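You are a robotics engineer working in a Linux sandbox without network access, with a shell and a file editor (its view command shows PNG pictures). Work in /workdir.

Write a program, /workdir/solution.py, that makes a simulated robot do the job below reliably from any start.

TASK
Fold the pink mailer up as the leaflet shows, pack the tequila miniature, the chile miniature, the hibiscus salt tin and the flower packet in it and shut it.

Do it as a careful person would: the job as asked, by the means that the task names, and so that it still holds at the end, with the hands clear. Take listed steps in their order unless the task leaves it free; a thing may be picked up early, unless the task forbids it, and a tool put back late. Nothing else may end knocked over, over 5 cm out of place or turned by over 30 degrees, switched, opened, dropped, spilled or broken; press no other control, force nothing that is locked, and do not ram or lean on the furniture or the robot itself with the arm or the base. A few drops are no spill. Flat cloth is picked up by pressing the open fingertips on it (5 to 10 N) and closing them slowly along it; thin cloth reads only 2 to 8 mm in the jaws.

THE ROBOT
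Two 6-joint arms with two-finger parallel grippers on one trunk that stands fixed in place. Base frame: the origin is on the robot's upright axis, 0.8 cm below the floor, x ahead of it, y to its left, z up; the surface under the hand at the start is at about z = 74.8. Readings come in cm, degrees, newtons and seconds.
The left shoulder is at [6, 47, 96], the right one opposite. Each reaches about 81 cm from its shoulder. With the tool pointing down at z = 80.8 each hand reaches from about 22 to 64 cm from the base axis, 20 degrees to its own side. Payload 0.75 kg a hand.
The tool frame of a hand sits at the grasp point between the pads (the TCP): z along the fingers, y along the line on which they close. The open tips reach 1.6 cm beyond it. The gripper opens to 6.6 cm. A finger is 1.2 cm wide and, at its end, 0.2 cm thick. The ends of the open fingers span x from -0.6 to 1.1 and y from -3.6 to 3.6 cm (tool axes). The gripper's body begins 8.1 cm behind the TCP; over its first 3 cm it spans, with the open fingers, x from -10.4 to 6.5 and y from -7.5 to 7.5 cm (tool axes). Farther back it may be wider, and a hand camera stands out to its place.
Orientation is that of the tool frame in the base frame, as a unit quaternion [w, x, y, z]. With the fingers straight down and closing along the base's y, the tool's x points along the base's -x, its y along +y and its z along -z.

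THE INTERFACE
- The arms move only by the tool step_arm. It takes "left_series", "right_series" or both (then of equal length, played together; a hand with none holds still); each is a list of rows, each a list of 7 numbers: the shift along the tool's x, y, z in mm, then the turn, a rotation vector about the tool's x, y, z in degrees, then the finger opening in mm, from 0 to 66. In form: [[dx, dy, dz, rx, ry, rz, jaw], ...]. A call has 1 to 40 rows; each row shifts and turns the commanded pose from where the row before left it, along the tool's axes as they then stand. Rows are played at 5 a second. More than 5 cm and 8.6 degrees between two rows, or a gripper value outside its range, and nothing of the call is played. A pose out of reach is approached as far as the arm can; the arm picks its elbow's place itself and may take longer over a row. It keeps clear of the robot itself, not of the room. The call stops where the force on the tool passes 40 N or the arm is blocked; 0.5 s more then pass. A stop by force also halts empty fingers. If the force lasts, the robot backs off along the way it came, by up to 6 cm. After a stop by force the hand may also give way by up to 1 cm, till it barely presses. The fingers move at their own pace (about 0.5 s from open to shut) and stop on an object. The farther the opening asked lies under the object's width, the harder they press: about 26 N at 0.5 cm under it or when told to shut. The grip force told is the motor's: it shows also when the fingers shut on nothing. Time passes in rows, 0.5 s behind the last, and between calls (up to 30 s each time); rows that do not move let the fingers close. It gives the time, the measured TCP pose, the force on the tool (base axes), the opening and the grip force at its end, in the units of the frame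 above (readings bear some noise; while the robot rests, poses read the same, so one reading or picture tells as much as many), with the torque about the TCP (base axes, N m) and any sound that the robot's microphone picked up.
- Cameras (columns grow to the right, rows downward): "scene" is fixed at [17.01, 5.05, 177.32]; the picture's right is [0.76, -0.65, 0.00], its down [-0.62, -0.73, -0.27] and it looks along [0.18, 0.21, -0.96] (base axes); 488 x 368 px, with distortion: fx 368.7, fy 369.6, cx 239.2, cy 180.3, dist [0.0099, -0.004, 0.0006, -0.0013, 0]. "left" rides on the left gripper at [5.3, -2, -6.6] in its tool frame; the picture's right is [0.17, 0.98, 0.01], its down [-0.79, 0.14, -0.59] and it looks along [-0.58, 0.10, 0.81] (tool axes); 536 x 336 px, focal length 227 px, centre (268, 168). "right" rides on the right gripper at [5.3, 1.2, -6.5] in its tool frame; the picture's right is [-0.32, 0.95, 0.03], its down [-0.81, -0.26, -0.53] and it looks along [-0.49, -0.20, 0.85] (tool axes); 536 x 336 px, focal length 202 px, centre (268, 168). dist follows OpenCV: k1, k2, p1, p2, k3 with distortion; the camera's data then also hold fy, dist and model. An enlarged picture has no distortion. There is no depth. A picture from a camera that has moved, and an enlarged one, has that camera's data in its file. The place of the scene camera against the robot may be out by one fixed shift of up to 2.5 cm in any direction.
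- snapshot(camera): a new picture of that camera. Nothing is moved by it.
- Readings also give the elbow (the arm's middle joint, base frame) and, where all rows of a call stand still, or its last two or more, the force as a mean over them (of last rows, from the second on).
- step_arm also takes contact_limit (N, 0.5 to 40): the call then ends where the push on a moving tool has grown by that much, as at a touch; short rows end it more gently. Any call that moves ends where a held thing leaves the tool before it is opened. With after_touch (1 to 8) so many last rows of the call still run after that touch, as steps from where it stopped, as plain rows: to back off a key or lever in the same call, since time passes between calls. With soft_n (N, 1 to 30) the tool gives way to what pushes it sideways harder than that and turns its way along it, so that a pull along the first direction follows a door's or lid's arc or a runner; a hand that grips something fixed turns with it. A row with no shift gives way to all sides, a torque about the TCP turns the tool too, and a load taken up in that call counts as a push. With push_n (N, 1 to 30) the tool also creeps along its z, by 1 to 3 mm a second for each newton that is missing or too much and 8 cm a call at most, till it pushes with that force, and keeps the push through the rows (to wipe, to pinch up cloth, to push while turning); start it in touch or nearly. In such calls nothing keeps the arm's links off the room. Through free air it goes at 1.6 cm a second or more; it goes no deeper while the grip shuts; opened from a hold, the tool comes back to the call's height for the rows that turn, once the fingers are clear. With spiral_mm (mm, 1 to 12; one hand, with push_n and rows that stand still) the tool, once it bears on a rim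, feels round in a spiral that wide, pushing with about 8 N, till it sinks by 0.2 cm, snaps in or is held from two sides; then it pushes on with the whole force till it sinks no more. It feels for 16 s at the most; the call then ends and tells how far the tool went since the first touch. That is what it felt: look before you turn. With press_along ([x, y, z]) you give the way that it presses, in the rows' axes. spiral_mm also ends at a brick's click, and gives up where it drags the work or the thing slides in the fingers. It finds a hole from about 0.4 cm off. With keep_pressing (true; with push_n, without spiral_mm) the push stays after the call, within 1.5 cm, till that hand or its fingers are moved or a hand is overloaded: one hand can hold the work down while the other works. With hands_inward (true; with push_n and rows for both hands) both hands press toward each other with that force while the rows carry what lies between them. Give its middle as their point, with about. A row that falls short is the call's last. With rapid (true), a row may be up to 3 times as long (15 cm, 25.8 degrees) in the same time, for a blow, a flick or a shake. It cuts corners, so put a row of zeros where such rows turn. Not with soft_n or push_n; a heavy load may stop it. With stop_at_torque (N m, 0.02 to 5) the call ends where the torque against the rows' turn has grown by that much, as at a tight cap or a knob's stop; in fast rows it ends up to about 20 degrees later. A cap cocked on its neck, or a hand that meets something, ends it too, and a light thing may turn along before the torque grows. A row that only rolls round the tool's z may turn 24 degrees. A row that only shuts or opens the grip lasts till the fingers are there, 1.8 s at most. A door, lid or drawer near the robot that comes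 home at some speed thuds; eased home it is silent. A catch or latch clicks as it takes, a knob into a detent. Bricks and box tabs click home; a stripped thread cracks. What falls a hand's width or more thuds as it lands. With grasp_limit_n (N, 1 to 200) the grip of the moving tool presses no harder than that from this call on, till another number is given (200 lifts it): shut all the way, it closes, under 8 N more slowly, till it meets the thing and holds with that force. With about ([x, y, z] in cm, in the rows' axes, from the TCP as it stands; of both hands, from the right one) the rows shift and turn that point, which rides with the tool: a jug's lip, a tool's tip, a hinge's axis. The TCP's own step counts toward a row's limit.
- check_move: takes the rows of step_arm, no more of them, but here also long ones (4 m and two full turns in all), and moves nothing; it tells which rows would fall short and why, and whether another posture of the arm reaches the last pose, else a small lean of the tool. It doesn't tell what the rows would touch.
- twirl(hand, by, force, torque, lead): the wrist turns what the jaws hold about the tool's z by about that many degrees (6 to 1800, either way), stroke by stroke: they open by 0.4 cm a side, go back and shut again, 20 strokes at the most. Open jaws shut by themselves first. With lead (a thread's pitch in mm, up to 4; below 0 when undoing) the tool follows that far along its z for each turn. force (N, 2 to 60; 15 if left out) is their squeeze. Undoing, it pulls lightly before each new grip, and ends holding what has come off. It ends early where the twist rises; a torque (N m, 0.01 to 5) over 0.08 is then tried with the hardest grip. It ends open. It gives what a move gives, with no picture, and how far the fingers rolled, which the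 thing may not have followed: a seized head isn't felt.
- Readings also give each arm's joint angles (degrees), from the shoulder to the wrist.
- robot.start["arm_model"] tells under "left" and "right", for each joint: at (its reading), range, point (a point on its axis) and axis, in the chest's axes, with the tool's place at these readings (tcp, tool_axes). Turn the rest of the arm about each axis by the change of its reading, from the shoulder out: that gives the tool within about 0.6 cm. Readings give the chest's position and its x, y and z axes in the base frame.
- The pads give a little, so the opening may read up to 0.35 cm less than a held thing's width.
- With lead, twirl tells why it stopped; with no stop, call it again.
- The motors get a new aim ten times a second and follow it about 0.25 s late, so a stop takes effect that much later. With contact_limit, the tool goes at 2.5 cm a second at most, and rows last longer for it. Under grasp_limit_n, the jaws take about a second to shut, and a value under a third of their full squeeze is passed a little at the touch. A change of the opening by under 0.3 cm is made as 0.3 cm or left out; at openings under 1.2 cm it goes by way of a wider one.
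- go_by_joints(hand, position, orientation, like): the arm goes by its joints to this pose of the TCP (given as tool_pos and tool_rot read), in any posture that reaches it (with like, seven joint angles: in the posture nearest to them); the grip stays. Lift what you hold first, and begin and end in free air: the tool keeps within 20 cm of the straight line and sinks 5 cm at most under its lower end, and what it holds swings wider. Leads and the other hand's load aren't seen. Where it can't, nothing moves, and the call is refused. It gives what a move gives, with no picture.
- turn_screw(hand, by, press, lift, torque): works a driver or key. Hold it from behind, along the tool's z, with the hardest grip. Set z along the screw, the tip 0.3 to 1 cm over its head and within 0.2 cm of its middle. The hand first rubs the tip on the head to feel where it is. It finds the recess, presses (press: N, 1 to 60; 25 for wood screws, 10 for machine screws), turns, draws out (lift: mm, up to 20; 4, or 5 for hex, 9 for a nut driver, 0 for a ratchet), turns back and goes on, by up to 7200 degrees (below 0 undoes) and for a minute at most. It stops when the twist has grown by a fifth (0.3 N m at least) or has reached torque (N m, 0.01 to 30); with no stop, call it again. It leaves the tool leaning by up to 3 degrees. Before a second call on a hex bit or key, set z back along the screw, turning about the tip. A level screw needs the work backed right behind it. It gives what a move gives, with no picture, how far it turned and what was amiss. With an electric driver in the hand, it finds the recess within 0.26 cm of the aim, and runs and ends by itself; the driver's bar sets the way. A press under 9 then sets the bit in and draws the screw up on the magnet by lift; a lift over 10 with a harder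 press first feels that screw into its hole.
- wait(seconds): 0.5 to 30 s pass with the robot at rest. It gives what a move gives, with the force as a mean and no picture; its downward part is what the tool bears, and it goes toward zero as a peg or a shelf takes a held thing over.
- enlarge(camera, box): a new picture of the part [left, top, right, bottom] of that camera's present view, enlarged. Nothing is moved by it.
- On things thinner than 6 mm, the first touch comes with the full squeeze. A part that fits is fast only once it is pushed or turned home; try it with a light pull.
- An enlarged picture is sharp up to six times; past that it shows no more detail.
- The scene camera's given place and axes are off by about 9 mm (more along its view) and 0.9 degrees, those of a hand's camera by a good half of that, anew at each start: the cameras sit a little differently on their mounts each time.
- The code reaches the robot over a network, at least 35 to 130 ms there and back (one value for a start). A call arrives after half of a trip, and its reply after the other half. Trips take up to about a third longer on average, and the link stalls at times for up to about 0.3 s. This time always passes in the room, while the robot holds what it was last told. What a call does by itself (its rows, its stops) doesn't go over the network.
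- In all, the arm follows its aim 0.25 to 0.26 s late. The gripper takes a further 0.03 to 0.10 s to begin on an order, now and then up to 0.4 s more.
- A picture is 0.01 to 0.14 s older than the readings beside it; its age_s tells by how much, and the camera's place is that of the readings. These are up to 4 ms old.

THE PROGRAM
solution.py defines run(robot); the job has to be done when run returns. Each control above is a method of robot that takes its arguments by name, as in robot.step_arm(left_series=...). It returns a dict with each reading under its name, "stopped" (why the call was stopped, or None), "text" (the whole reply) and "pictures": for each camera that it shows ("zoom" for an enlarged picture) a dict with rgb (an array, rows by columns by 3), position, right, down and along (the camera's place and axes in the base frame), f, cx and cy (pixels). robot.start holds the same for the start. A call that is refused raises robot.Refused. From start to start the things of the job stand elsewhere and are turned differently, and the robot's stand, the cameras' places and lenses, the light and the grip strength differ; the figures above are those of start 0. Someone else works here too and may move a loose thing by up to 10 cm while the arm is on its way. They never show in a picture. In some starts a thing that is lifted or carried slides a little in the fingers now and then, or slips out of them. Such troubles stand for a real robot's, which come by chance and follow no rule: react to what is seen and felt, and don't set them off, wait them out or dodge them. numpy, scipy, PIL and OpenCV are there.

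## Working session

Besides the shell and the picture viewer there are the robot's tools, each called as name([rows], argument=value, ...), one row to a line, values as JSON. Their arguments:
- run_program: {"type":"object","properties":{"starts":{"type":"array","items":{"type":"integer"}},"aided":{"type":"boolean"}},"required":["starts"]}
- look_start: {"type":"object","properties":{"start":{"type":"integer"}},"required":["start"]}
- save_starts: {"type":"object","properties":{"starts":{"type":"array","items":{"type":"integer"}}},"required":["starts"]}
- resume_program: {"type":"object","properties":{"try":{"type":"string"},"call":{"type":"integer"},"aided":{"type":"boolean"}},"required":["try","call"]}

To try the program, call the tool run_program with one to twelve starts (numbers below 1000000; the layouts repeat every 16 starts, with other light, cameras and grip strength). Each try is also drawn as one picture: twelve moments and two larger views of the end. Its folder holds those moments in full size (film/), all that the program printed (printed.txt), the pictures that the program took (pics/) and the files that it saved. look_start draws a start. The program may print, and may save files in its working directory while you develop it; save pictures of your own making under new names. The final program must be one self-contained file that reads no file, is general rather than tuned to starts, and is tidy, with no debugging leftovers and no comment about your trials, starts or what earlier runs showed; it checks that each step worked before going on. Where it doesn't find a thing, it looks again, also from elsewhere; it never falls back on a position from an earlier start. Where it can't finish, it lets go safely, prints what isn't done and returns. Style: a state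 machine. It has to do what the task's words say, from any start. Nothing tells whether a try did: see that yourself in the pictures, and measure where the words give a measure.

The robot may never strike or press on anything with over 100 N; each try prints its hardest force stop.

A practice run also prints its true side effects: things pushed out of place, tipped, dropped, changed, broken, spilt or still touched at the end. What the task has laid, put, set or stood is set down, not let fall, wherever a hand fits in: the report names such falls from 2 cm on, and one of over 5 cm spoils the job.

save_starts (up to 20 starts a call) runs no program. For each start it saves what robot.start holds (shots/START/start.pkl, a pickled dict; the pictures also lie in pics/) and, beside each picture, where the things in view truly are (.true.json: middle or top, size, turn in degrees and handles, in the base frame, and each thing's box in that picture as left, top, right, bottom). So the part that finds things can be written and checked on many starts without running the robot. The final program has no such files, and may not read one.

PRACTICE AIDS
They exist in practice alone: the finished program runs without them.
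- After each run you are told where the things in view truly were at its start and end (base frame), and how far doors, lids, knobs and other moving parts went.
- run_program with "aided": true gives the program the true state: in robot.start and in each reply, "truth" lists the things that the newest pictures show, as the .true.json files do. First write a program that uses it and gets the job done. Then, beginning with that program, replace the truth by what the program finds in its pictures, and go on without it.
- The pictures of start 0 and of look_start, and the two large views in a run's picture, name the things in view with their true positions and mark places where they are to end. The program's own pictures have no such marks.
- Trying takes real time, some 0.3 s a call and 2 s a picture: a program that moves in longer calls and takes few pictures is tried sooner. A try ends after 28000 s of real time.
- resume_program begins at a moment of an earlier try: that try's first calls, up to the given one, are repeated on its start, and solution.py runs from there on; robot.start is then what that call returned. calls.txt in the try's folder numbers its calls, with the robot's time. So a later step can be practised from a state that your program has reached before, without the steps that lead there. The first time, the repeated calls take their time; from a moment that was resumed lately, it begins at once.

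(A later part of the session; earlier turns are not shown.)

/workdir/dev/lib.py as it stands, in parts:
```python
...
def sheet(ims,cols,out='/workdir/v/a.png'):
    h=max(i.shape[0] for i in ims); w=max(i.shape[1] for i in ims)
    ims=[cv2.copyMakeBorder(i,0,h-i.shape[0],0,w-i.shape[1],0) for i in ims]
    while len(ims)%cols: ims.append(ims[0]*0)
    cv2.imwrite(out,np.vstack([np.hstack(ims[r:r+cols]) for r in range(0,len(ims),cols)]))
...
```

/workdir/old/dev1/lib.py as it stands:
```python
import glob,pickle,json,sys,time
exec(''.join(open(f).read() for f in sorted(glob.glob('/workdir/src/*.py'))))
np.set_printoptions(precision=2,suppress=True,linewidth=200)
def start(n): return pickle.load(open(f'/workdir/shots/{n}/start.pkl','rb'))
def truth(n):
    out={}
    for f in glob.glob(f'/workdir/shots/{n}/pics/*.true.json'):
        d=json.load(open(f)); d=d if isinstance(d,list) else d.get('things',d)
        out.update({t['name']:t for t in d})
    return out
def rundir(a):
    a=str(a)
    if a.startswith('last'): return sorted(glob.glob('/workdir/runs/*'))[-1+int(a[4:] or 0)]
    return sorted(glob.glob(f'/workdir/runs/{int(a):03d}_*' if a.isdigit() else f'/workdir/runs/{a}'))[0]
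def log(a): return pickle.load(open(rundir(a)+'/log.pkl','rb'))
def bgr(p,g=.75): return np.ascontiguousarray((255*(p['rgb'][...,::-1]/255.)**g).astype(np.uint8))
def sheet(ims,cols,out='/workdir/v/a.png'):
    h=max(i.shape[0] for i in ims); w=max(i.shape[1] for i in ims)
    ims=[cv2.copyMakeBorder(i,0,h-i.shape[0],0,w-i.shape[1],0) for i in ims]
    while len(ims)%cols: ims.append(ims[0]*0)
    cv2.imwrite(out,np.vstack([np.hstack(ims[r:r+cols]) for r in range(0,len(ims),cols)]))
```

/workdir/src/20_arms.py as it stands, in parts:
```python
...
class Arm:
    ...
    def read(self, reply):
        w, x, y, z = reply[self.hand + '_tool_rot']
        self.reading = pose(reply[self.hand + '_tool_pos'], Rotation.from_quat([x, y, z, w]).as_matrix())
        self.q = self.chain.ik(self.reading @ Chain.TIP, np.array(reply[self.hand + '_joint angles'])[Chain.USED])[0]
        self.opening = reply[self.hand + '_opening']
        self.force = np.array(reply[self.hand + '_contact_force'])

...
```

```bash
cd /workdir && md5sum solution.py old/final_v13.py && wc solution.py && cat dev/inside.py && python3 dev/inside.py 107 9 && cp v/a.png v/a_open.png && python3 dev/inside.py 107 1 && cp v/a.png v/a_shut.png; ls runs/107_start287
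```

```text
556e0752afe978b8fd8d863b509c4c03  solution.py
556e0752afe978b8fd8d863b509c4c03  old/final_v13.py
  2318  14351 114144 solution.py
exec(open('/workdir/dev/lib.py').read())
import glob
ims=[]
for d in sorted(glob.glob('/workdir/runs/%s_*'%sys.argv[1])):
    z=sorted(glob.glob(d+'/pics/*_zoom.png'))
    im=cv2.imread(z[-int(sys.argv[2])]); im=(255*(im/255.)**.7).astype(np.uint8); k=min(330/im.shape[1],260/im.shape[0]); im=cv2.resize(im,None,fx=k,fy=k,interpolation=cv2.INTER_AREA); cv2.putText(im,d[-3:],(3,13),0,.5,(0,255,255),1); ims.append(im)
sheet(ims,4)
calls.txt
film
film.png
pics
printed.txt
solution.py
```

View /workdir/v/a_open.png

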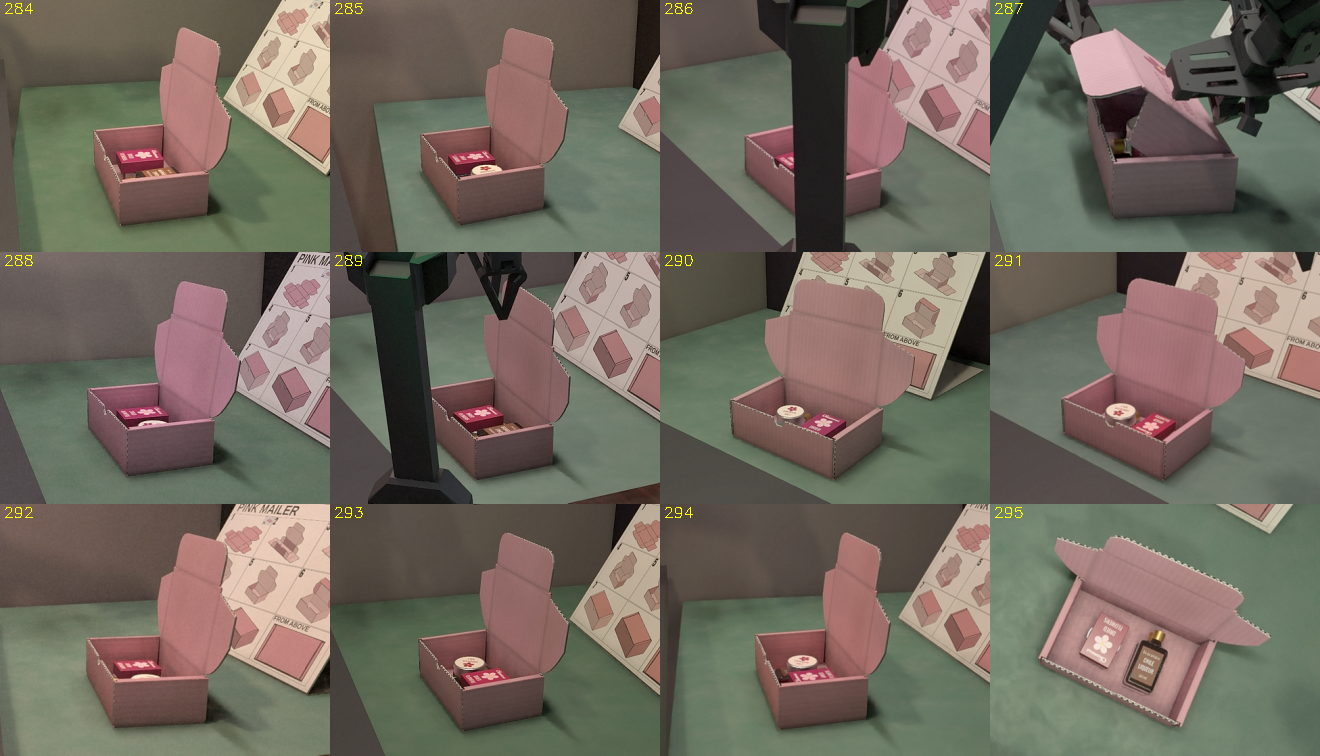

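View /workdir/v/a_shut.png

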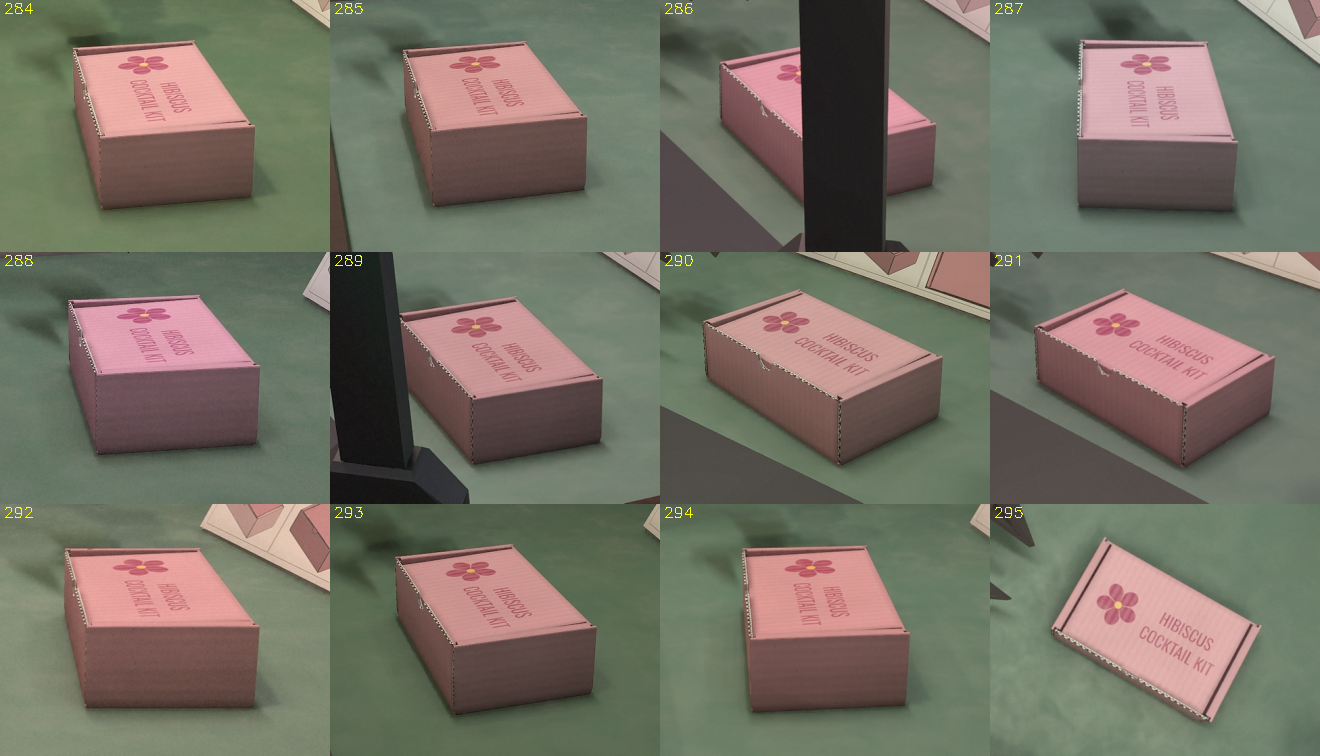

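View /workdir/runs/107_start287/film.png

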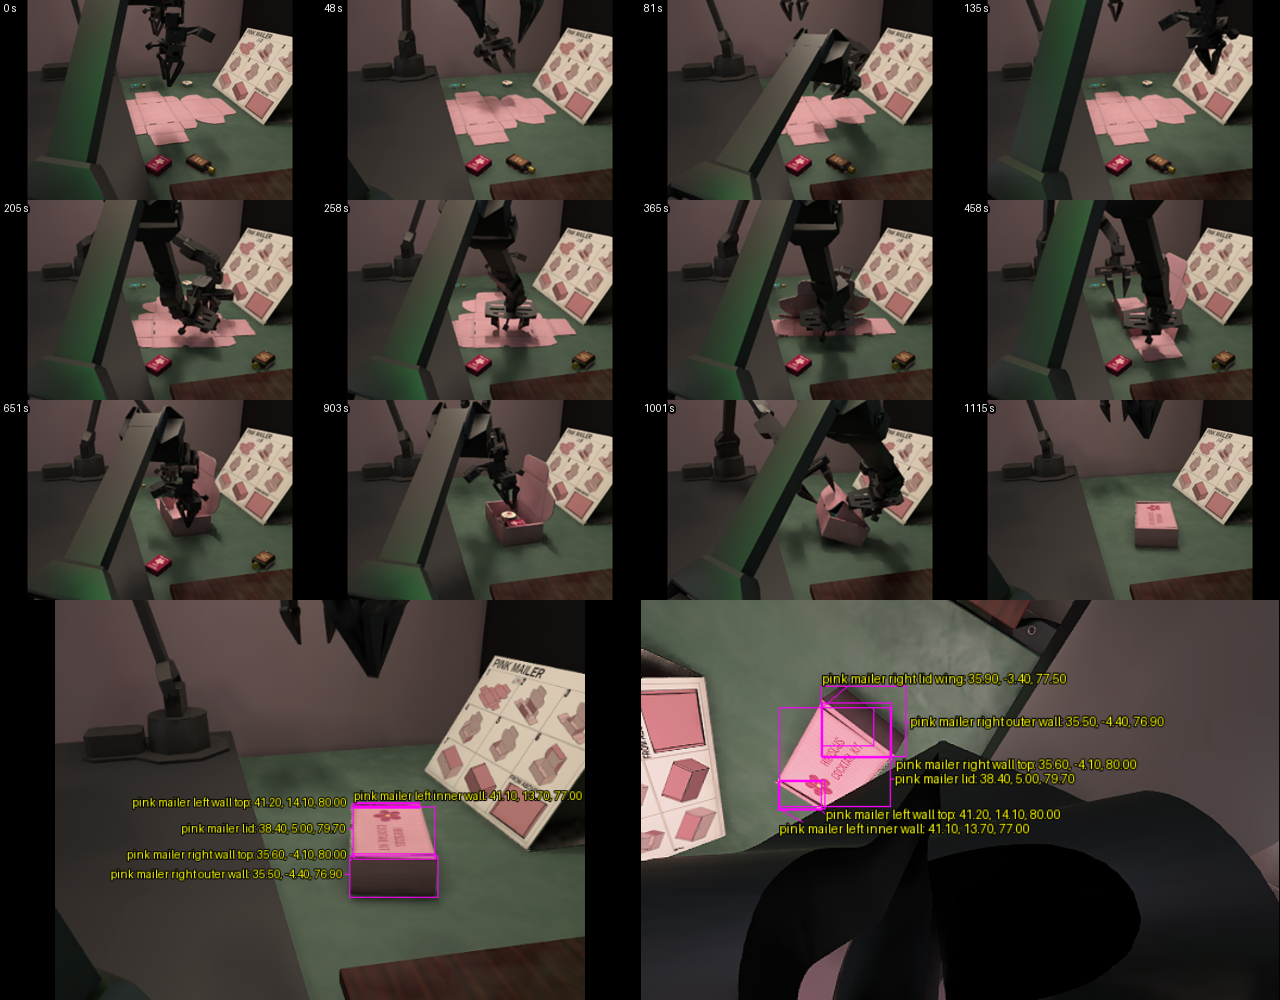

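```bash
cd /workdir && cat runs/107_start287/printed.txt; ls runs/107_start287/pics | tail -60; ls runs/107_start287/film
```

```text
lead_in: the tuck flap is not behind the front wall
595_zoom.json
595_zoom.png
596_left.json
596_left.png
597_right.json
597_right.png
602_zoom.json
602_zoom.png
603_left.json
603_left.png
604_right.json
604_right.png
612_zoom.json
612_zoom.png
613_left.json
613_left.png
614_right.json
614_right.png
619_zoom.json
619_zoom.png
620_left.json
620_left.png
621_right.json
621_right.png
623_zoom.json
623_zoom.png
624_left.json
624_left.png
625_right.json
625_right.png
626_zoom.json
626_zoom.png
627_left.json
627_left.png
628_right.json
628_right.png
636_zoom.json
636_zoom.png
637_left.json
637_left.png
638_right.json
638_right.png
644_zoom.json
644_zoom.png
645_left.json
645_left.png
646_right.json
646_right.png
654_zoom.json
654_zoom.png
655_left.json
655_left.png
656_right.json
656_right.png
665_zoom.json
665_zoom.png
666_left.json
666_left.png
667_right.json
667_right.png
00_0s.png
01_48s.png
02_81s.png
03_135s.png
04_205s.png
05_258s.png
06_365s.png
07_458s.png
08_651s.png
09_903s.png
10_1001s.png
11_1115s.png
```

```bash
cd /workdir && cat > /tmp/s.py <<'E'
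exec(open('/workdir/dev/lib.py').read())
import glob
d='/workdir/runs/107_start287'
ims=[]
z=sorted(glob.glob(d+'/pics/*_zoom.png'))[-14:]
for p in z+[d+'/film/10_1001s.png',d+'/film/09_903s.png']:
    im=cv2.imread(p); im=(255*(im/255.)**.7).astype(np.uint8); k=min(330/im.shape[1],260/im.shape[0]); im=cv2.resize(im,None,fx=k,fy=k,interpolation=cv2.INTER_AREA); cv2.putText(im,p.split('/')[-1][:8],(3,13),0,.5,(0,255,255),1); ims.append(im)
sheet(ims,4)
import shutil; shutil.copy('/workdir/v/a.png','/workdir/v/b.png')
ims=[]
for p in ['666_left','667_right','655_left','656_right']:
    im=cv2.imread(d+'/pics/'+p+'.png'); im=(255*(im/255.)**.6).astype(np.uint8); im=cv2.resize(im,None,fx=1.4,fy=1.4,interpolation=cv2.INTER_CUBIC); cv2.putText(im,p,(3,13),0,.5,(0,255,255),1); ims.append(im)
sheet(ims,2)
shutil.copy('/workdir/v/a.png','/workdir/v/c.png')
d='/workdir/runs/107_start295'
ims=[]
z=sorted(glob.glob(d+'/pics/*_zoom.png'))[-12:]
for p in z:
    im=cv2.imread(p); im=(255*(im/255.)**.7).astype(np.uint8); k=min(330/im.shape[1],260/im.shape[0]); im=cv2.resize(im,None,fx=k,fy=k,interpolation=cv2.INTER_AREA); cv2.putText(im,p.split('/')[-1][:8],(3,13),0,.5,(0,255,255),1); ims.append(im)
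sheet(ims,4)
E
python3 /tmp/s.py
```

```text
(no output)
```

View /workdir/v/b.png

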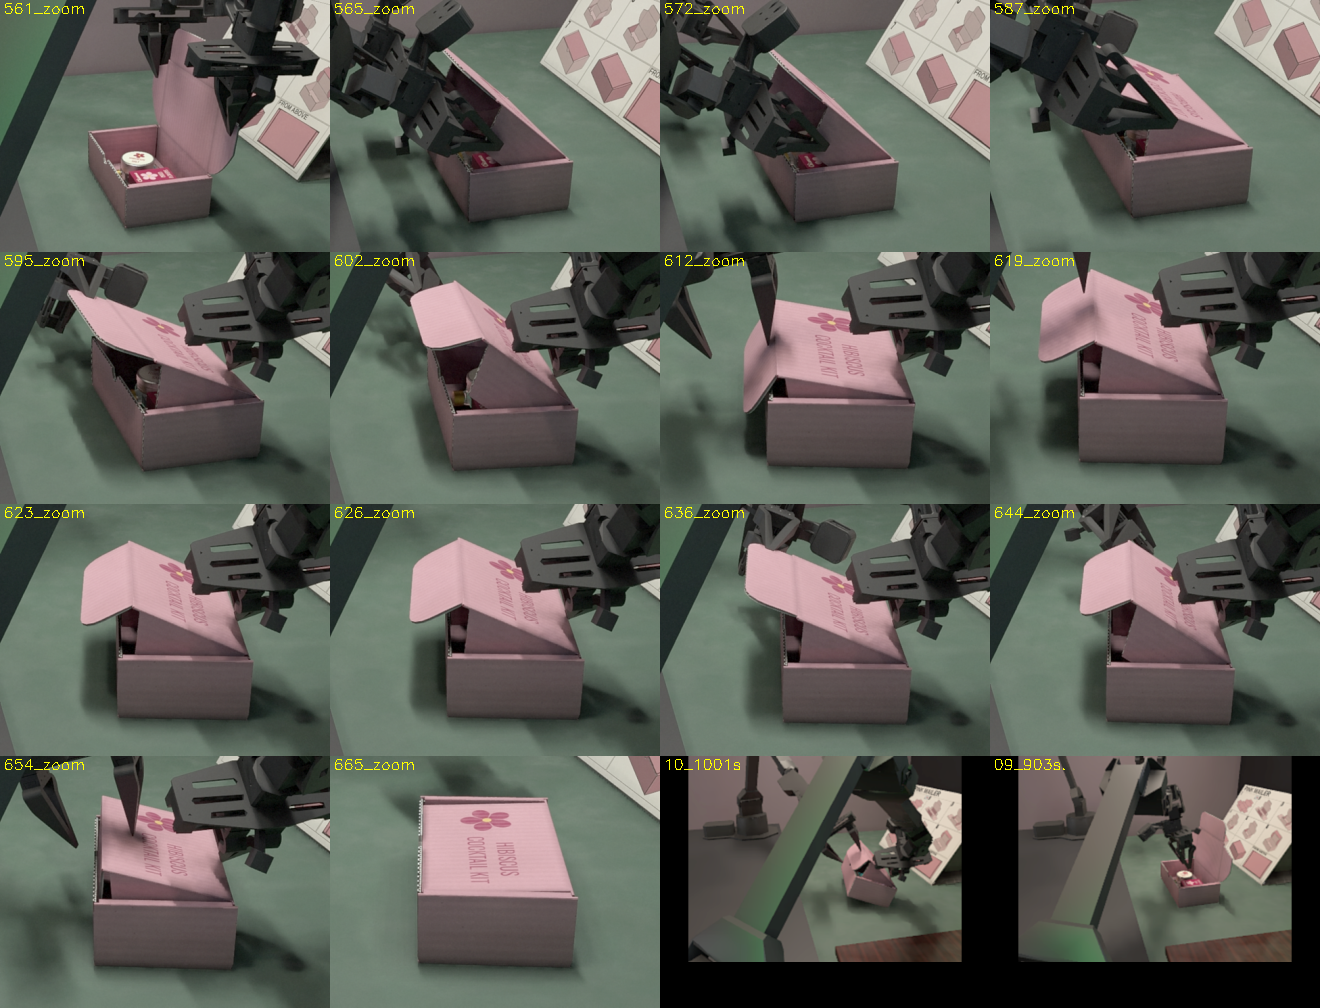

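View /workdir/v/c.png

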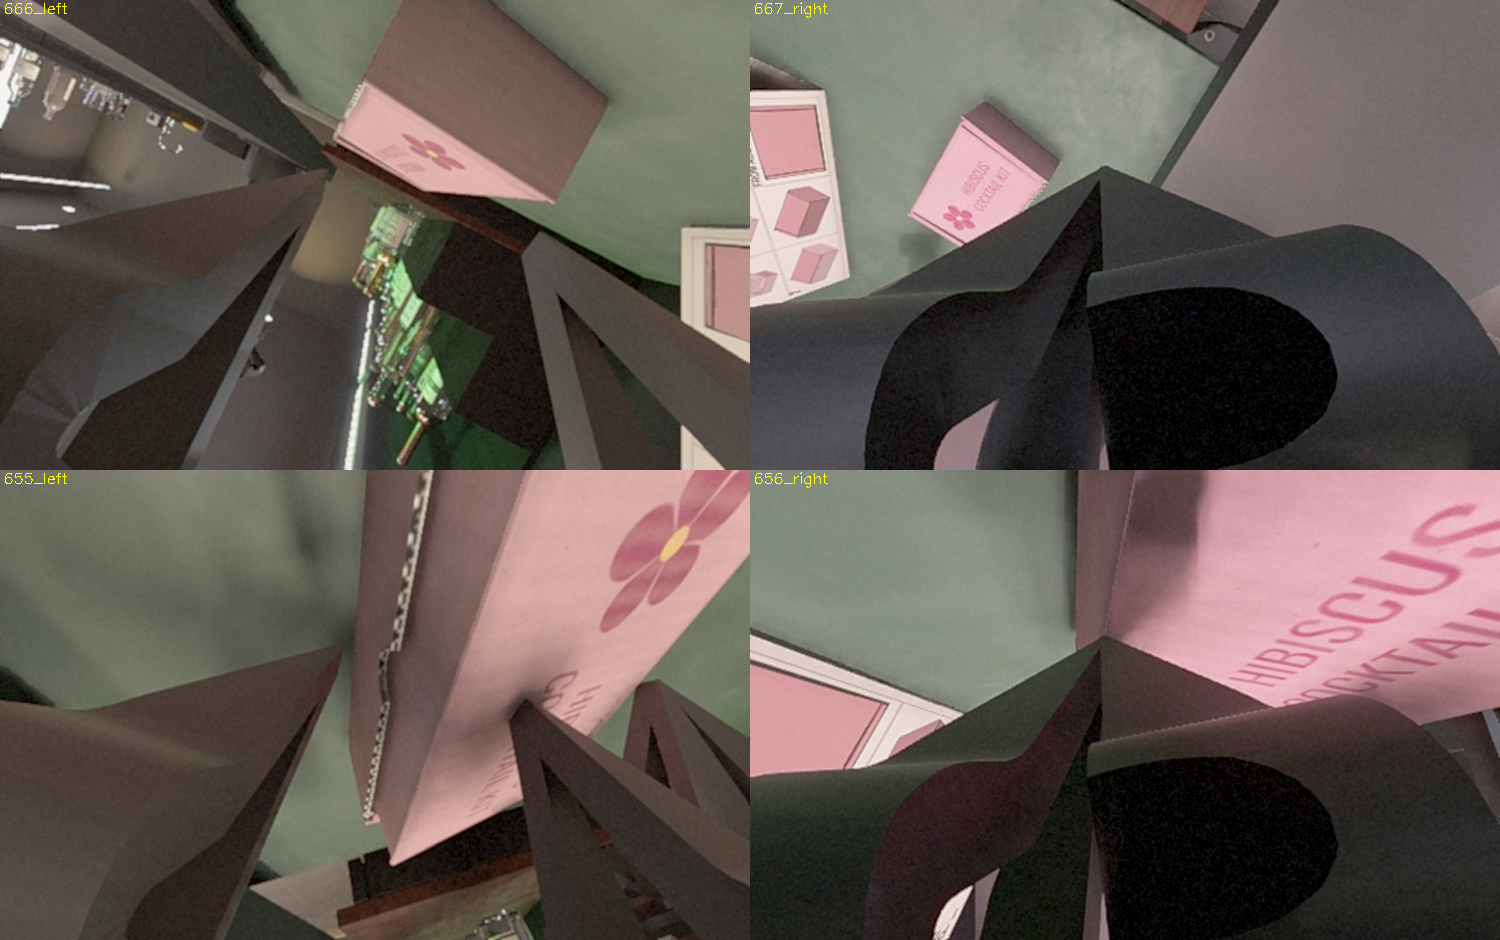

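View /workdir/v/a.png

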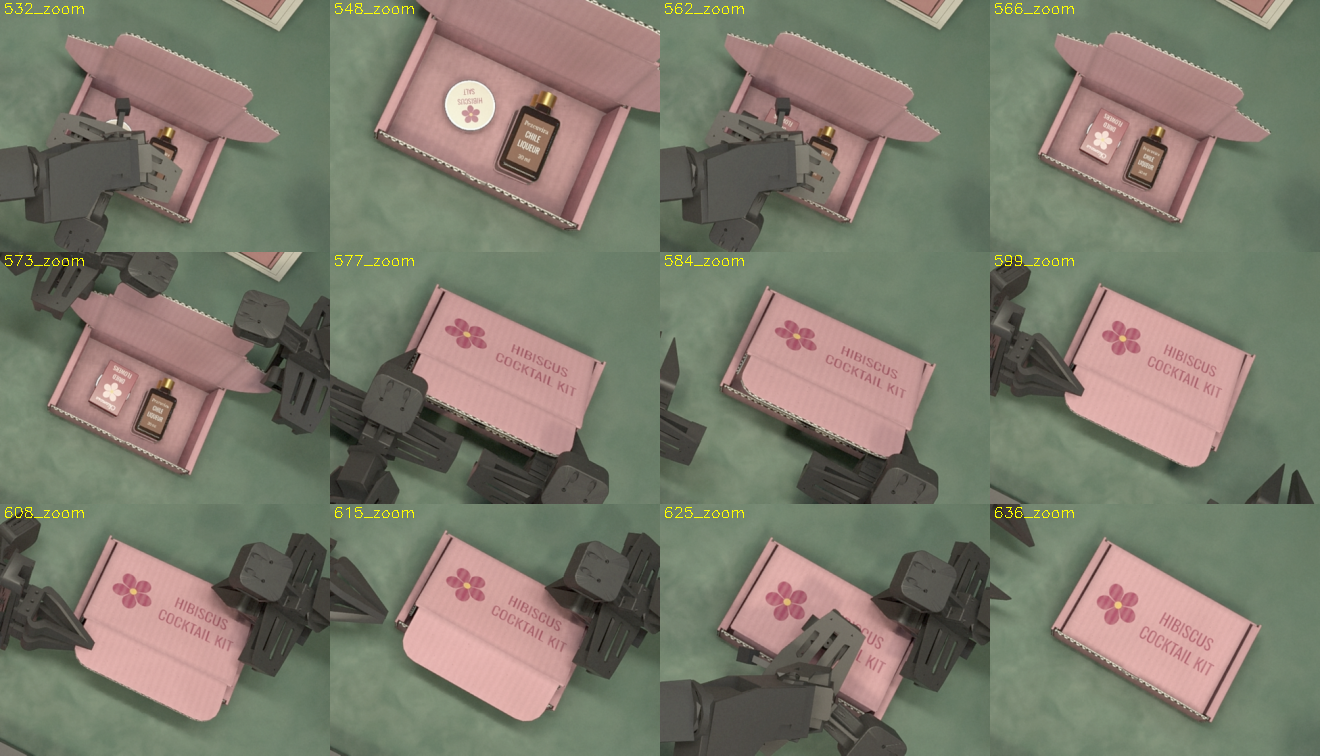

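```bash
cd /workdir && md5sum solution.py runs/107_start287/solution.py && awk '$1+0>=585 && $1+0<=622' runs/107_start287/calls.txt | cut -c1-220; grep -n "def " solution.py | sed -n '95,200p'
```

```text
556e0752afe978b8fd8d863b509c4c03  solution.py
556e0752afe978b8fd8d863b509c4c03  runs/107_start287/solution.py
585 1036.8 s step_arm
586 1039.6 s step_arm
587 1039.7 s enlarge
588 1039.7 s snapshot
589 1039.8 s snapshot
590 1044.2 s step_arm
591 1054.8 s wait
592 1056.0 s step_arm
593 1058.6 s step_arm
594 1058.7 s enlarge
595 1058.7 s snapshot
596 1058.8 s snapshot
597 1070.2 s step_arm
598 1073.5 s step_arm
599 1075.9 s step_arm
600 1076.8 s step_arm
601 1078.6 s step_arm
602 1080.4 s step_arm
603 1081.8 s step_arm
604 1081.8 s enlarge
605 1081.9 s snapshot
606 1082.0 s snapshot
607 1086.0 s step_arm
608 1096.6 s wait
609 1097.6 s step_arm
610 1098.5 s step_arm
611 1099.5 s step_arm
612 1100.9 s step_arm
613 1105.0 s step_arm
614 1109.2 s step_arm
615 1109.3 s enlarge
616 1109.4 s snapshot
617 1109.5 s snapshot
618 1114.8 s step_arm
783:    def focus(self, box):
793:    def cover(self, box):
809:    def __init__(self, turn=0, near=25, right=-21, left=58, leaflet=(0, (57, -99, 0), (199, 99, 105))):
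816:    def distances(self, points):
821:    def inland(self, points):
826:def map_room(views, box):
839:    def edges(turn):
852:    def on_line(lean):
866:    def __init__(self, views, frame, reach, step, box):
889:    def __init__(self, name, length, width, squeeze, look):
895:    def distances(self, points, place=None):
901:    def grasps(self, lean, cant):
905:    def drawing(self, yaw, step):
918:    def matches(self, plan, yaws, allowed=None, count=1):
936:    def refine(self, views, rough, box):
943:def find_items(items, views, frame, reach, box, allowed=None):
954:def things():
970:def panel_borders():
984:def first_hits(box, origin, points):
994:def visible_edges(view, box):
1020:def edge_slopes(view, box, points, panels, across):
1029:    def turning(axis, pivot):
1039:def edge_offsets(view, at, normal, shading, spread):
1055:def fit_mailer(views, guess, doubt, expected, leeway):
1086:def calibrate_camera(picture, figure, tone, box):
1088:    def view_from(x):
1093:    def misses(x):
1113:def search_mailer(views, box):
1119:    def best(turn):
1127:def track_mailer(views, box, leeway):
1129:    def best(fits, guesses, most):
1152:    def other(self, arm):
1155:    def gaps(self, arm, q, jaw):
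1169:    def clearance(self, arm, q, jaw):
1172:    def ease(self, arm, T):
1178:    def route(self, arm, q, jaw):
1183:        def length(way):
1186:        def lack(way):
1197:        def exits(end):
1218:    def travel(self, arm, T, jaw=None):
1221:    def park(self, *arms):
1226:    def place_of(self, arm, key, finger=0):
1232:    def tip_of(self, arm, finger=0):
1236:    def go(self, arm, key, finger=0):
1239:    def rows(self, arm, keys, finger=0, step=1.0):
1249:    def trace(self, arm, *keys, finger=0, step=1.0, **options):
1253:    def hold(self, arm, x, y, attitude, force=17, jaw=6.0, brace=0):
1262:    def let_go(self, arm, up=2.0):
1266:    def pinch(self, arm, T, jaw):
1275:    def anchor(self, arm, key, jaw=3):
1281:    def unpinch(self, arm, jaw=3, back=5):
1286:    def on_panel(self, arm, name, angles, point, z, x):
1292:    def scoop(self, arm, crease, length, attitude, jaw, angle, force, lift):
1298:        def key(inward, z, push=0, press=0, lean=0):
1301:        def arc(a):
1305:        def tip():
1332:def behind(crease, azimuth, length, radius, angle, face=0, lift=0.3):
1338:    def out(a):
1344:def offset(key, *by):
1353:    def figure(self, arm=None, q=None):
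1358:    def scene_picture(self, points):
1364:    def scene_view(self, points):
1368:    def hand_view(self, arm):
1372:    def look(self, loose=(), held=(), slack=1):
1380:    def study_blank(self, arm):
1397:    def outlooks(self, arm):
1406:    def look_over(self, arm, points, count):
1420:    def look_round(self):
1429:    def vacant(self, points, items):
1434:    def locate(self, views=()):
1447:    def contents(self):
1453:    def print_in_hand(self, arm, G):
1460:    def slide(self, arm, G, before):
1465:    def confirm(self, arm, item, distance, reach=9):
1467:        def likely(points):
1489:def lookout(G):
1497:    def arm_for(self, item):
1500:    def leeway(self, arm, q, jaw, item):
1508:    def reaches(self, arm, G, jaw, item):
1520:    def best_grasp(self, arm, item, place, leans):
1524:    def room_to_pack(self, item, place):
1531:    def space(self, item, place):
1537:    def take_up(self, arm, item, G):
1553:    def ferry(self, arm, item, G, end, then):
1555:        def room(q):
1558:        def place(node):
1561:        def offer(cost, node, q, way):
1591:    def carry(self, arm, item, rows):
1595:    def set_down(self, arm, item, G, end, jaw):
1603:    def lay_on_table(self, arm, item, G, rows, end):
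1611:    def unload(self, arm):
1619:    def free_spot(self, arm, item, G, busy):
1633:    def set_aside(self, item, busy):
1643:    def rake(self, arm, item):
1673:    def __init__(self, robot):
1681:    def choose_spots(self):
1687:    def blank_way(self):
1696:    def busy_points(self):
1705:    def haul(self, arm, way, lift=0, press=0):
1711:    def raise_edge(self, arm, panel, edge, height, bend, *scoop):
1722:    def expect(self, low, high, *names):
1729:    def calibrate(self):
1746:    def explore(self):
1754:    def clear(self):
1764:    def hold_beside(self, T):
1766:        def ease(key):
```

View /workdir/runs/107_start287/film/10_1001s.png

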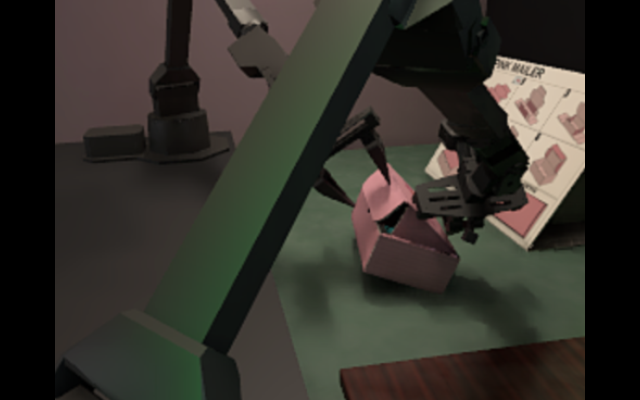

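```bash
cd /workdir && grep -n "def " solution.py | sed -n '200,270p'; sed -n '2150,2318p' solution.py
```

```text
1766:        def ease(key):
1775:    def in_slot(self):
1784:    def leave_slot(self):
1804:    def place(self):
1813:        def reach(key):
1854:    def raise_tuck_flap(self):
1857:    def lift_lid(self):
1866:    def front_key(angle, force=0, press=0):
1870:    def front_wall(self):
1891:    def back_wall(self):
1895:        def far(angle, radius=None):
1899:        def near(angle, force=0):
1925:    def turn(self):
1942:    def names(self, *parts):
1945:    def fold_ear(self, part, way, azimuths, elevation):
1950:        def key(angle, force=0):
1962:    def steady(self):
1979:    def front_ear(self):
1992:    def back_ear(self):
1998:    def side_key(x, z, elevation=90, roll=-90, jaw=0, force=0):
2001:    def roll_key(self, angle):
2007:    def raise_side(self):
2012:        def under(angle):
2036:    def roll_side(self):
2075:    def shift_box(self):
2087:    def claim_fallen(self):
2096:    def pack(self):
2116:    def put_in(self, arm, item, G):
2118:        def at(x, y, z):
2138:    def wings(self):
2140:        def grip(arm, lid, wing):
2144:        def check_grips():
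2164:    def leave_wing(self, arm):
2169:    def hold_hinge(self):
2171:        def key(z, force=0):
2182:    def tuck(self):
2186:        def grip(lid, flap):
2205:    def lid_key(self, lid, force, elevation=72, jaw=5.6, out=0):
2209:    def lead_in(self):
2211:        def key(lid, angle, out, force, jaw, press):
2228:    def tucked_in(self):
2232:    def shut(self):
2263:    def withdraw(self, arm):
2278:    def recover(self, state, for_good):
2292:    def work(self, state='calibrate'):
2309:    def try_to_recover(self, state, for_good):
2317:def run(robot):
        if lid > 35 and min(rest.values()) > 80:
            return 'tuck'
        for arm in self.arms:
            self.travel(arm, grip(arm, lid, rest[arm]) @ pose(-5 * Z), 4)
        self.play({arm: arm.line([grip(arm, lid, rest[arm])]) for arm in self.arms})
        self.play({arm: [(arm.goal, 0, FREE)] * 2 for arm in self.arms})
        check_grips()
        self.look()
        marks = {arm: [*np.linspace((lid, rest[arm]), (10, 94), 17), *np.linspace((14, 94), (46, 94), 9), (48, 90)] for arm in self.arms}
        self.play({arm: arm.line([grip(arm, *mark) for mark in marks[arm]], 0, 3, 8, push=-1.5 * Z) for arm in self.arms})
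        check_grips()
        self.look(held={'lid': 48, **dict.fromkeys(names, 90)})
        return 'tuck'

    def leave_wing(self, arm):
        if arm.jaw == 0 and arm.opening > 0.08:
            self.unpinch(arm, 1.3, 3.5)
            self.move(arm, shifted(arm.aim, self.box.place[:3, :3] @ (8 * arm.side, 0, 3)))

    def hold_hinge(self):
        """The right hand holds the box down by the lid's hinge."""
        def key(z, force=0):
            return 3.5, 5, z, 180, 50, 0, 0, -0.1 * force, -0.2 * force, -force

        if not self.right.duty:
            self.go(self.right, key(9))
            self.trace(self.right, key(7.2))
            self.settle(self.right)
            self.trace(self.right, key(6.6, 3), key(6.5, 7), key(6.5, 13))
            self.right.stay()
            self.look()

    def tuck(self):
        """Crease the tuck flap."""
        left, right = self.arms

        def grip(lid, flap):
            return self.on_panel(left, 'tuck flap', {'lid': lid, 'tuck flap': flap}, (6.6, 26.6, -0.15), -X, Y)

        self.leave_wing(left)
        self.look()
        lid = self.box.angles['lid']
        self.pinch(left, grip(lid, self.box.angles['tuck flap']), 4)
        self.leave_wing(right)
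        self.move(left, *[grip(a, 0) for a in span(lid, 66)], step=1.5)
        self.look(held={'lid': 63, 'tuck flap': 4})
        self.hold_hinge()
        self.move(left, *[grip(np.interp(a, (0, 40, 100), (66, 56, 52)), a) for a in span(0, 100)], step=1.5)
        self.wait(10)
        self.grip(left, 1)
        self.move(left, grip(52, 92), grip(52, 75), grip(52, 75) @ pose(-5 * Z))
        self.look({'lid': 54, 'tuck flap': 55})
        self.expect(35, 120, 'tuck flap')
        return 'lead_in'

    def lid_key(self, lid, force, elevation=72, jaw=5.6, out=0):
        """The rear fingertip on the lid."""
        return (*self.box.bent({'lid': lid}).point('lid', 0, 20.4, -0.5 - out), 100, elevation, -90, jaw, 0, 0, -force)

    def lead_in(self):
        """Pinch the tuck flap to the lid, lead it in behind the front wall and keep the lid from springing up."""
        def key(lid, angle, out, force, jaw, press):
            point = self.box.bent({'lid': lid, 'tuck flap': angle}).point('tuck flap', 0, 27, -0.5 - out)
            return (*point, 100, 55, -90, jaw, 0, -force * cos(lid + angle), -force * sin(lid + angle) - press)

        self.hold_hinge()
        rest = self.box.angles['lid'], self.box.angles['tuck flap']
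        marks = [(*rest, 0, 1, 6.4, 0), (55, 113, 0, 5, 6.4, 0), (55, 113, 0, 4, 3.7, 0), (62, 113, 0, 3, 3.7, 4), (69, 108, 0, 2, 3.7, 4)]
        self.go(self.left, key(*rest, 2, 0, 6.4, 0), 1)
        for a, b in zip(marks, marks[1:]):
            self.trace(self.left, *[key(*mark) for mark in np.linspace(a, b, 6)], finger=1, step=0.5)
        self.trace(self.left, self.lid_key(73, 4, 55, 3.7), self.lid_key(76, 4), finger=-1)
        self.look({'tuck flap': 101}, {'lid': 74})
        if not self.tucked_in():
            raise Trouble('the tuck flap is not behind the front wall')
        self.left.stay()
        return 'shut'

    def tucked_in(self):
        """Whether the flap reaches below the front wall's top, bent further than it stays by itself."""
        return self.box.point('tuck flap', 0, 29.2)[2] < 6 and self.box.angles['tuck flap'] > 82

    def shut(self):
        """Press the lid home, and look at it from the side."""
        left, right = self.arms
        if not self.tucked_in():
            return 'wings'
        self.hold_hinge()
        lid = min(85, self.box.angles['lid'])
        if not left.duty:
            self.go(left, self.lid_key(lid, 0, out=2), -1)
        self.trace(left, *[self.lid_key(a, 4) for a in span(lid + 2, 90, 3)], self.lid_key(90, 8), self.lid_key(91, 15), finger=-1)
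        self.wait(10)
        home = self.tip_of(left, -1)[2] < 6.45
        self.let_go(right)
        self.let_go(left, 4)
        self.box = self.box.bent({'lid': 90, 'tuck flap': 90})
        self.park(right)
        self.go(left, (16, -3, 10, 180, 32, 15, 6.6))
        self.look({'lid': 90})
        self.park(left)
        self.expect(79, 130, 'lid')
        if not home:
            raise Trouble('the lid does not go home')
        return 'done'

    # -------- running and recovering

    RETRY_FROM = {'roll_side': 'raise_side', 'tuck': 'wings', 'lead_in': 'shut'}
    BENDS = {'lift_lid': 'lid$', 'front_wall': 'front wall', 'back_wall': 'front wall|back wall|lid$', 'turn': 'front wall',
             'front_ear': 'front', 'back_ear': 'back', 'raise_side': 'outer|top|inner', 'roll_side': 'outer|top|inner',
             'wings': 'lid', 'tuck': 'lid$|tuck', 'lead_in': 'lid$|tuck', 'shut': 'lid$|tuck'}

    def withdraw(self, arm):
        """Let go of whatever the hand has and take it out of the way."""
        self.relax(arm)
        if arm is self.load:
            self.unload(arm)
        if arm is self.left and arm.jaw > arm.opening + 0.4 and arm.opening < 0.7:
            return self.leave_slot()
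        self.grip(arm, 0 if arm.opening < 0.08 else min(6.6, arm.opening + 1.2), grasp_limit_n=200)
        least = min(0.5, self.gaps(arm, arm.goal, arm.jaw)['room'].min())
        for T in (arm.aim @ pose(-5 * Z), arm.aim @ pose(-2.5 * Z), shifted(arm.aim, 4 * Z)):
            q, miss = arm.chain.ik(T, arm.goal)
            if miss < 0.3 and self.gaps(arm, q, arm.jaw)['room'].min() > least - 0.3:
                self.play({arm: arm.swing(q)})
                break

    def recover(self, state, for_good):
        """Get the hands clear, but for one that steadies the mailer, and look at it afresh."""
        for arm in sorted(self.arms, key=lambda arm: not arm.duty):
            if arm.duty and not for_good:
                self.play({arm: [arm.duty] * 2})
            elif not arm.parked:
                self.withdraw(arm)
        if 'scene' in self.tone:
            creases = [name for name in PANELS if re.search(self.BENDS.get(state, '^$'), name)]
            with contextlib.suppress(Trouble):
                self.look({name: self.box.angles[name] for name in creases}, slack=2)
            self.park(*[arm for arm in self.arms if not arm.duty])
            self.look({name: self.box.angles[name] for name in creases}, slack=2)

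    def work(self, state='calibrate'):
        troubles = []
        for _ in range(90):
            try:
                state = getattr(self, state)()
            except Exception as trouble:
                print('%s: %s' % (state, trouble))
                troubles.append(state)
                if troubles.count(state) > (9 if state in ('clear', 'place', 'pack') else 3):
                    break
                self.try_to_recover(state, False)
                state = self.RETRY_FROM.get(state, state)
            if state == 'done':
                return
        self.try_to_recover(state, True)
        print('Not done: the step "%s" and those after it.' % state)

    def try_to_recover(self, state, for_good):
        for _ in range(3):
            try:
                return self.recover(state, for_good)
            except Exception as trouble:
                print('recovering: %s' % trouble)


def run(robot):
    Job(robot).work()
```

```bash
cd /workdir && python3 dev/inside.py 107 4 && cp v/a.png v/b.png && python3 dev/inside.py 107 2
```

```text
(no output)
```

View /workdir/v/b.png

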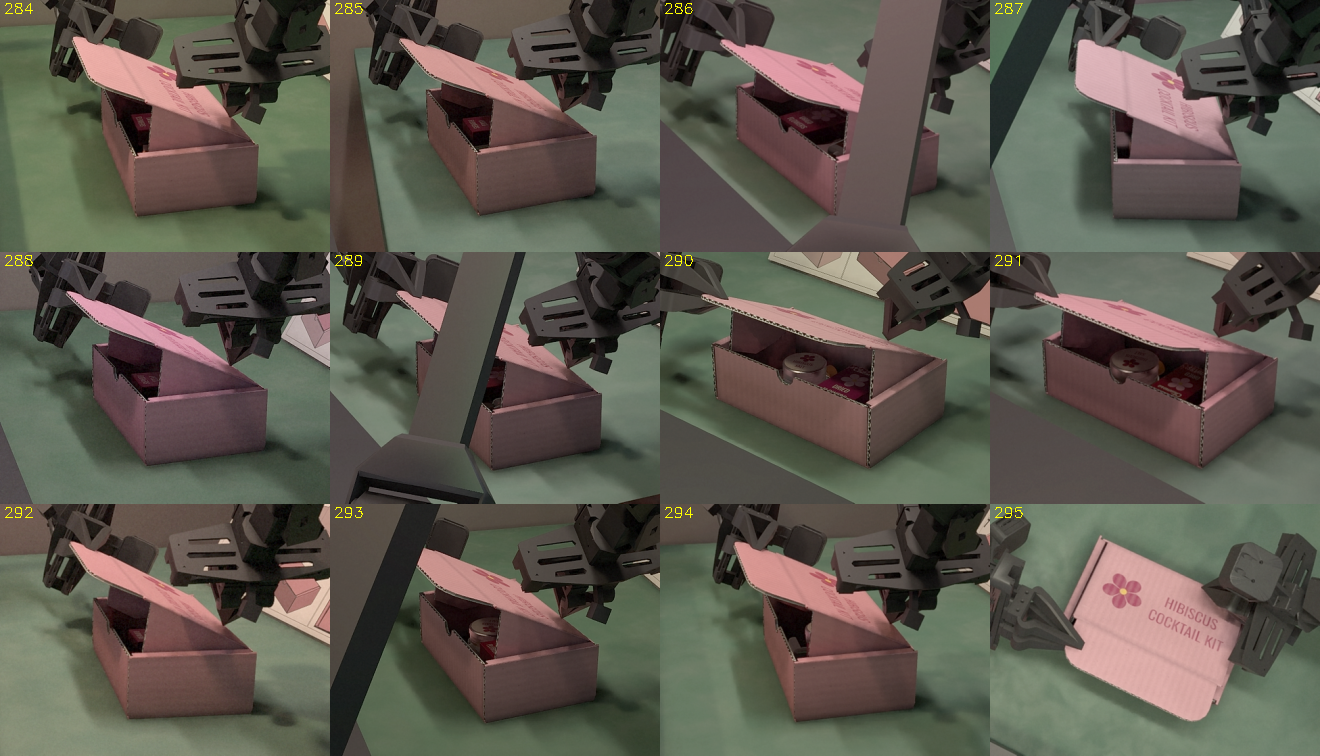

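View /workdir/v/a.png

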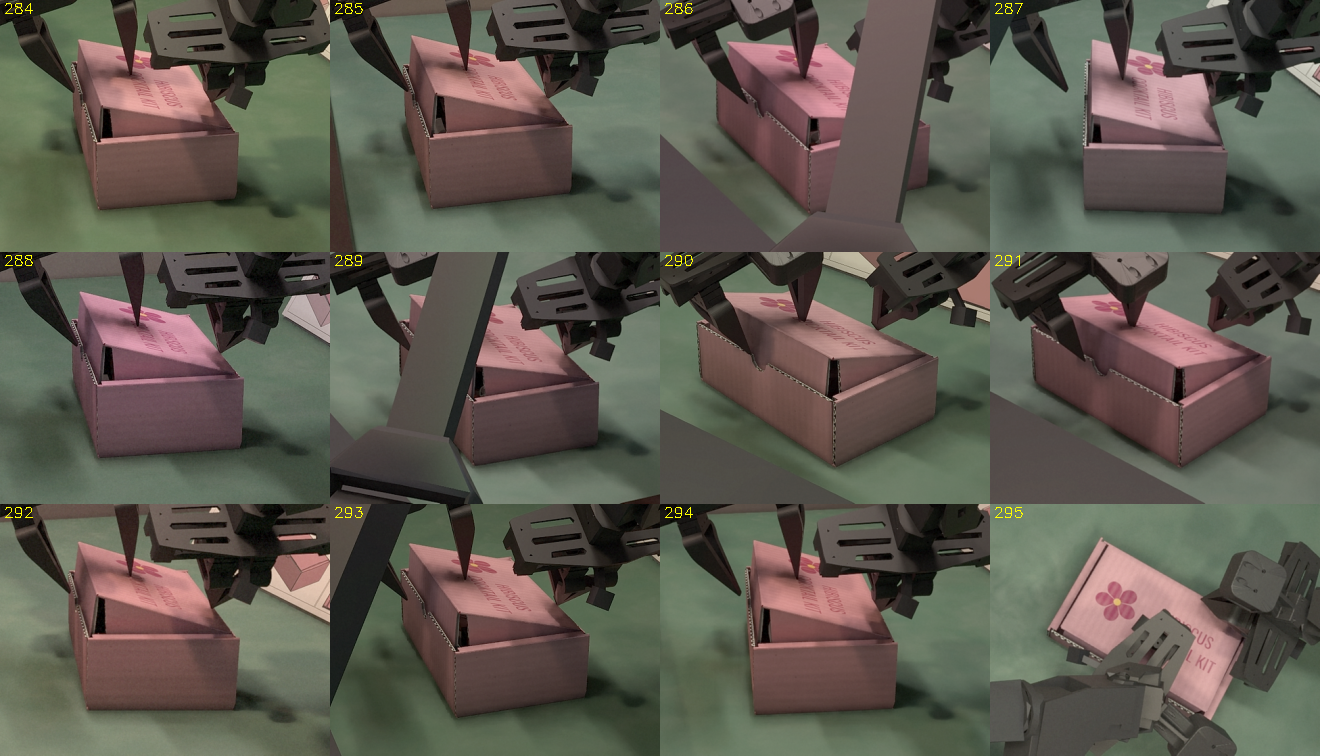

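```bash
cd /workdir && python3 -m py_compile solution.py && echo compiles; md5sum solution.py runs/107_*/solution.py | cut -c1-32 | sort | uniq -c; grep -nE "\bopen\(|imread|imwrite|pickle|np\.load|truth|TODO|debug" solution.py; grep -n "print(" solution.py; grep -nE "^(import|from) " solution.py; grep -H . runs/107_*/printed.txt
```

```text
compiles
     13 556e0752afe978b8fd8d863b509c4c03
1780:            print('spreading the fingertips: %s' % trouble)
2298:                print('%s: %s' % (state, trouble))
2307:        print('Not done: the step "%s" and those after it.' % state)
2314:                print('recovering: %s' % trouble)
13:import contextlib
14:import heapq
15:import itertools
16:import math
17:import re
19:import cv2
20:import numpy as np
21:from scipy.optimize import least_squares, linear_sum_assignment
22:from scipy.spatial.transform import Rotation
runs/107_start287/printed.txt:lead_in: the tuck flap is not behind the front wall
runs/107_start292/printed.txt:pack: the hibiscus salt tin is not where it was
runs/107_start295/printed.txt:pack: the chile miniature is not where it was
```

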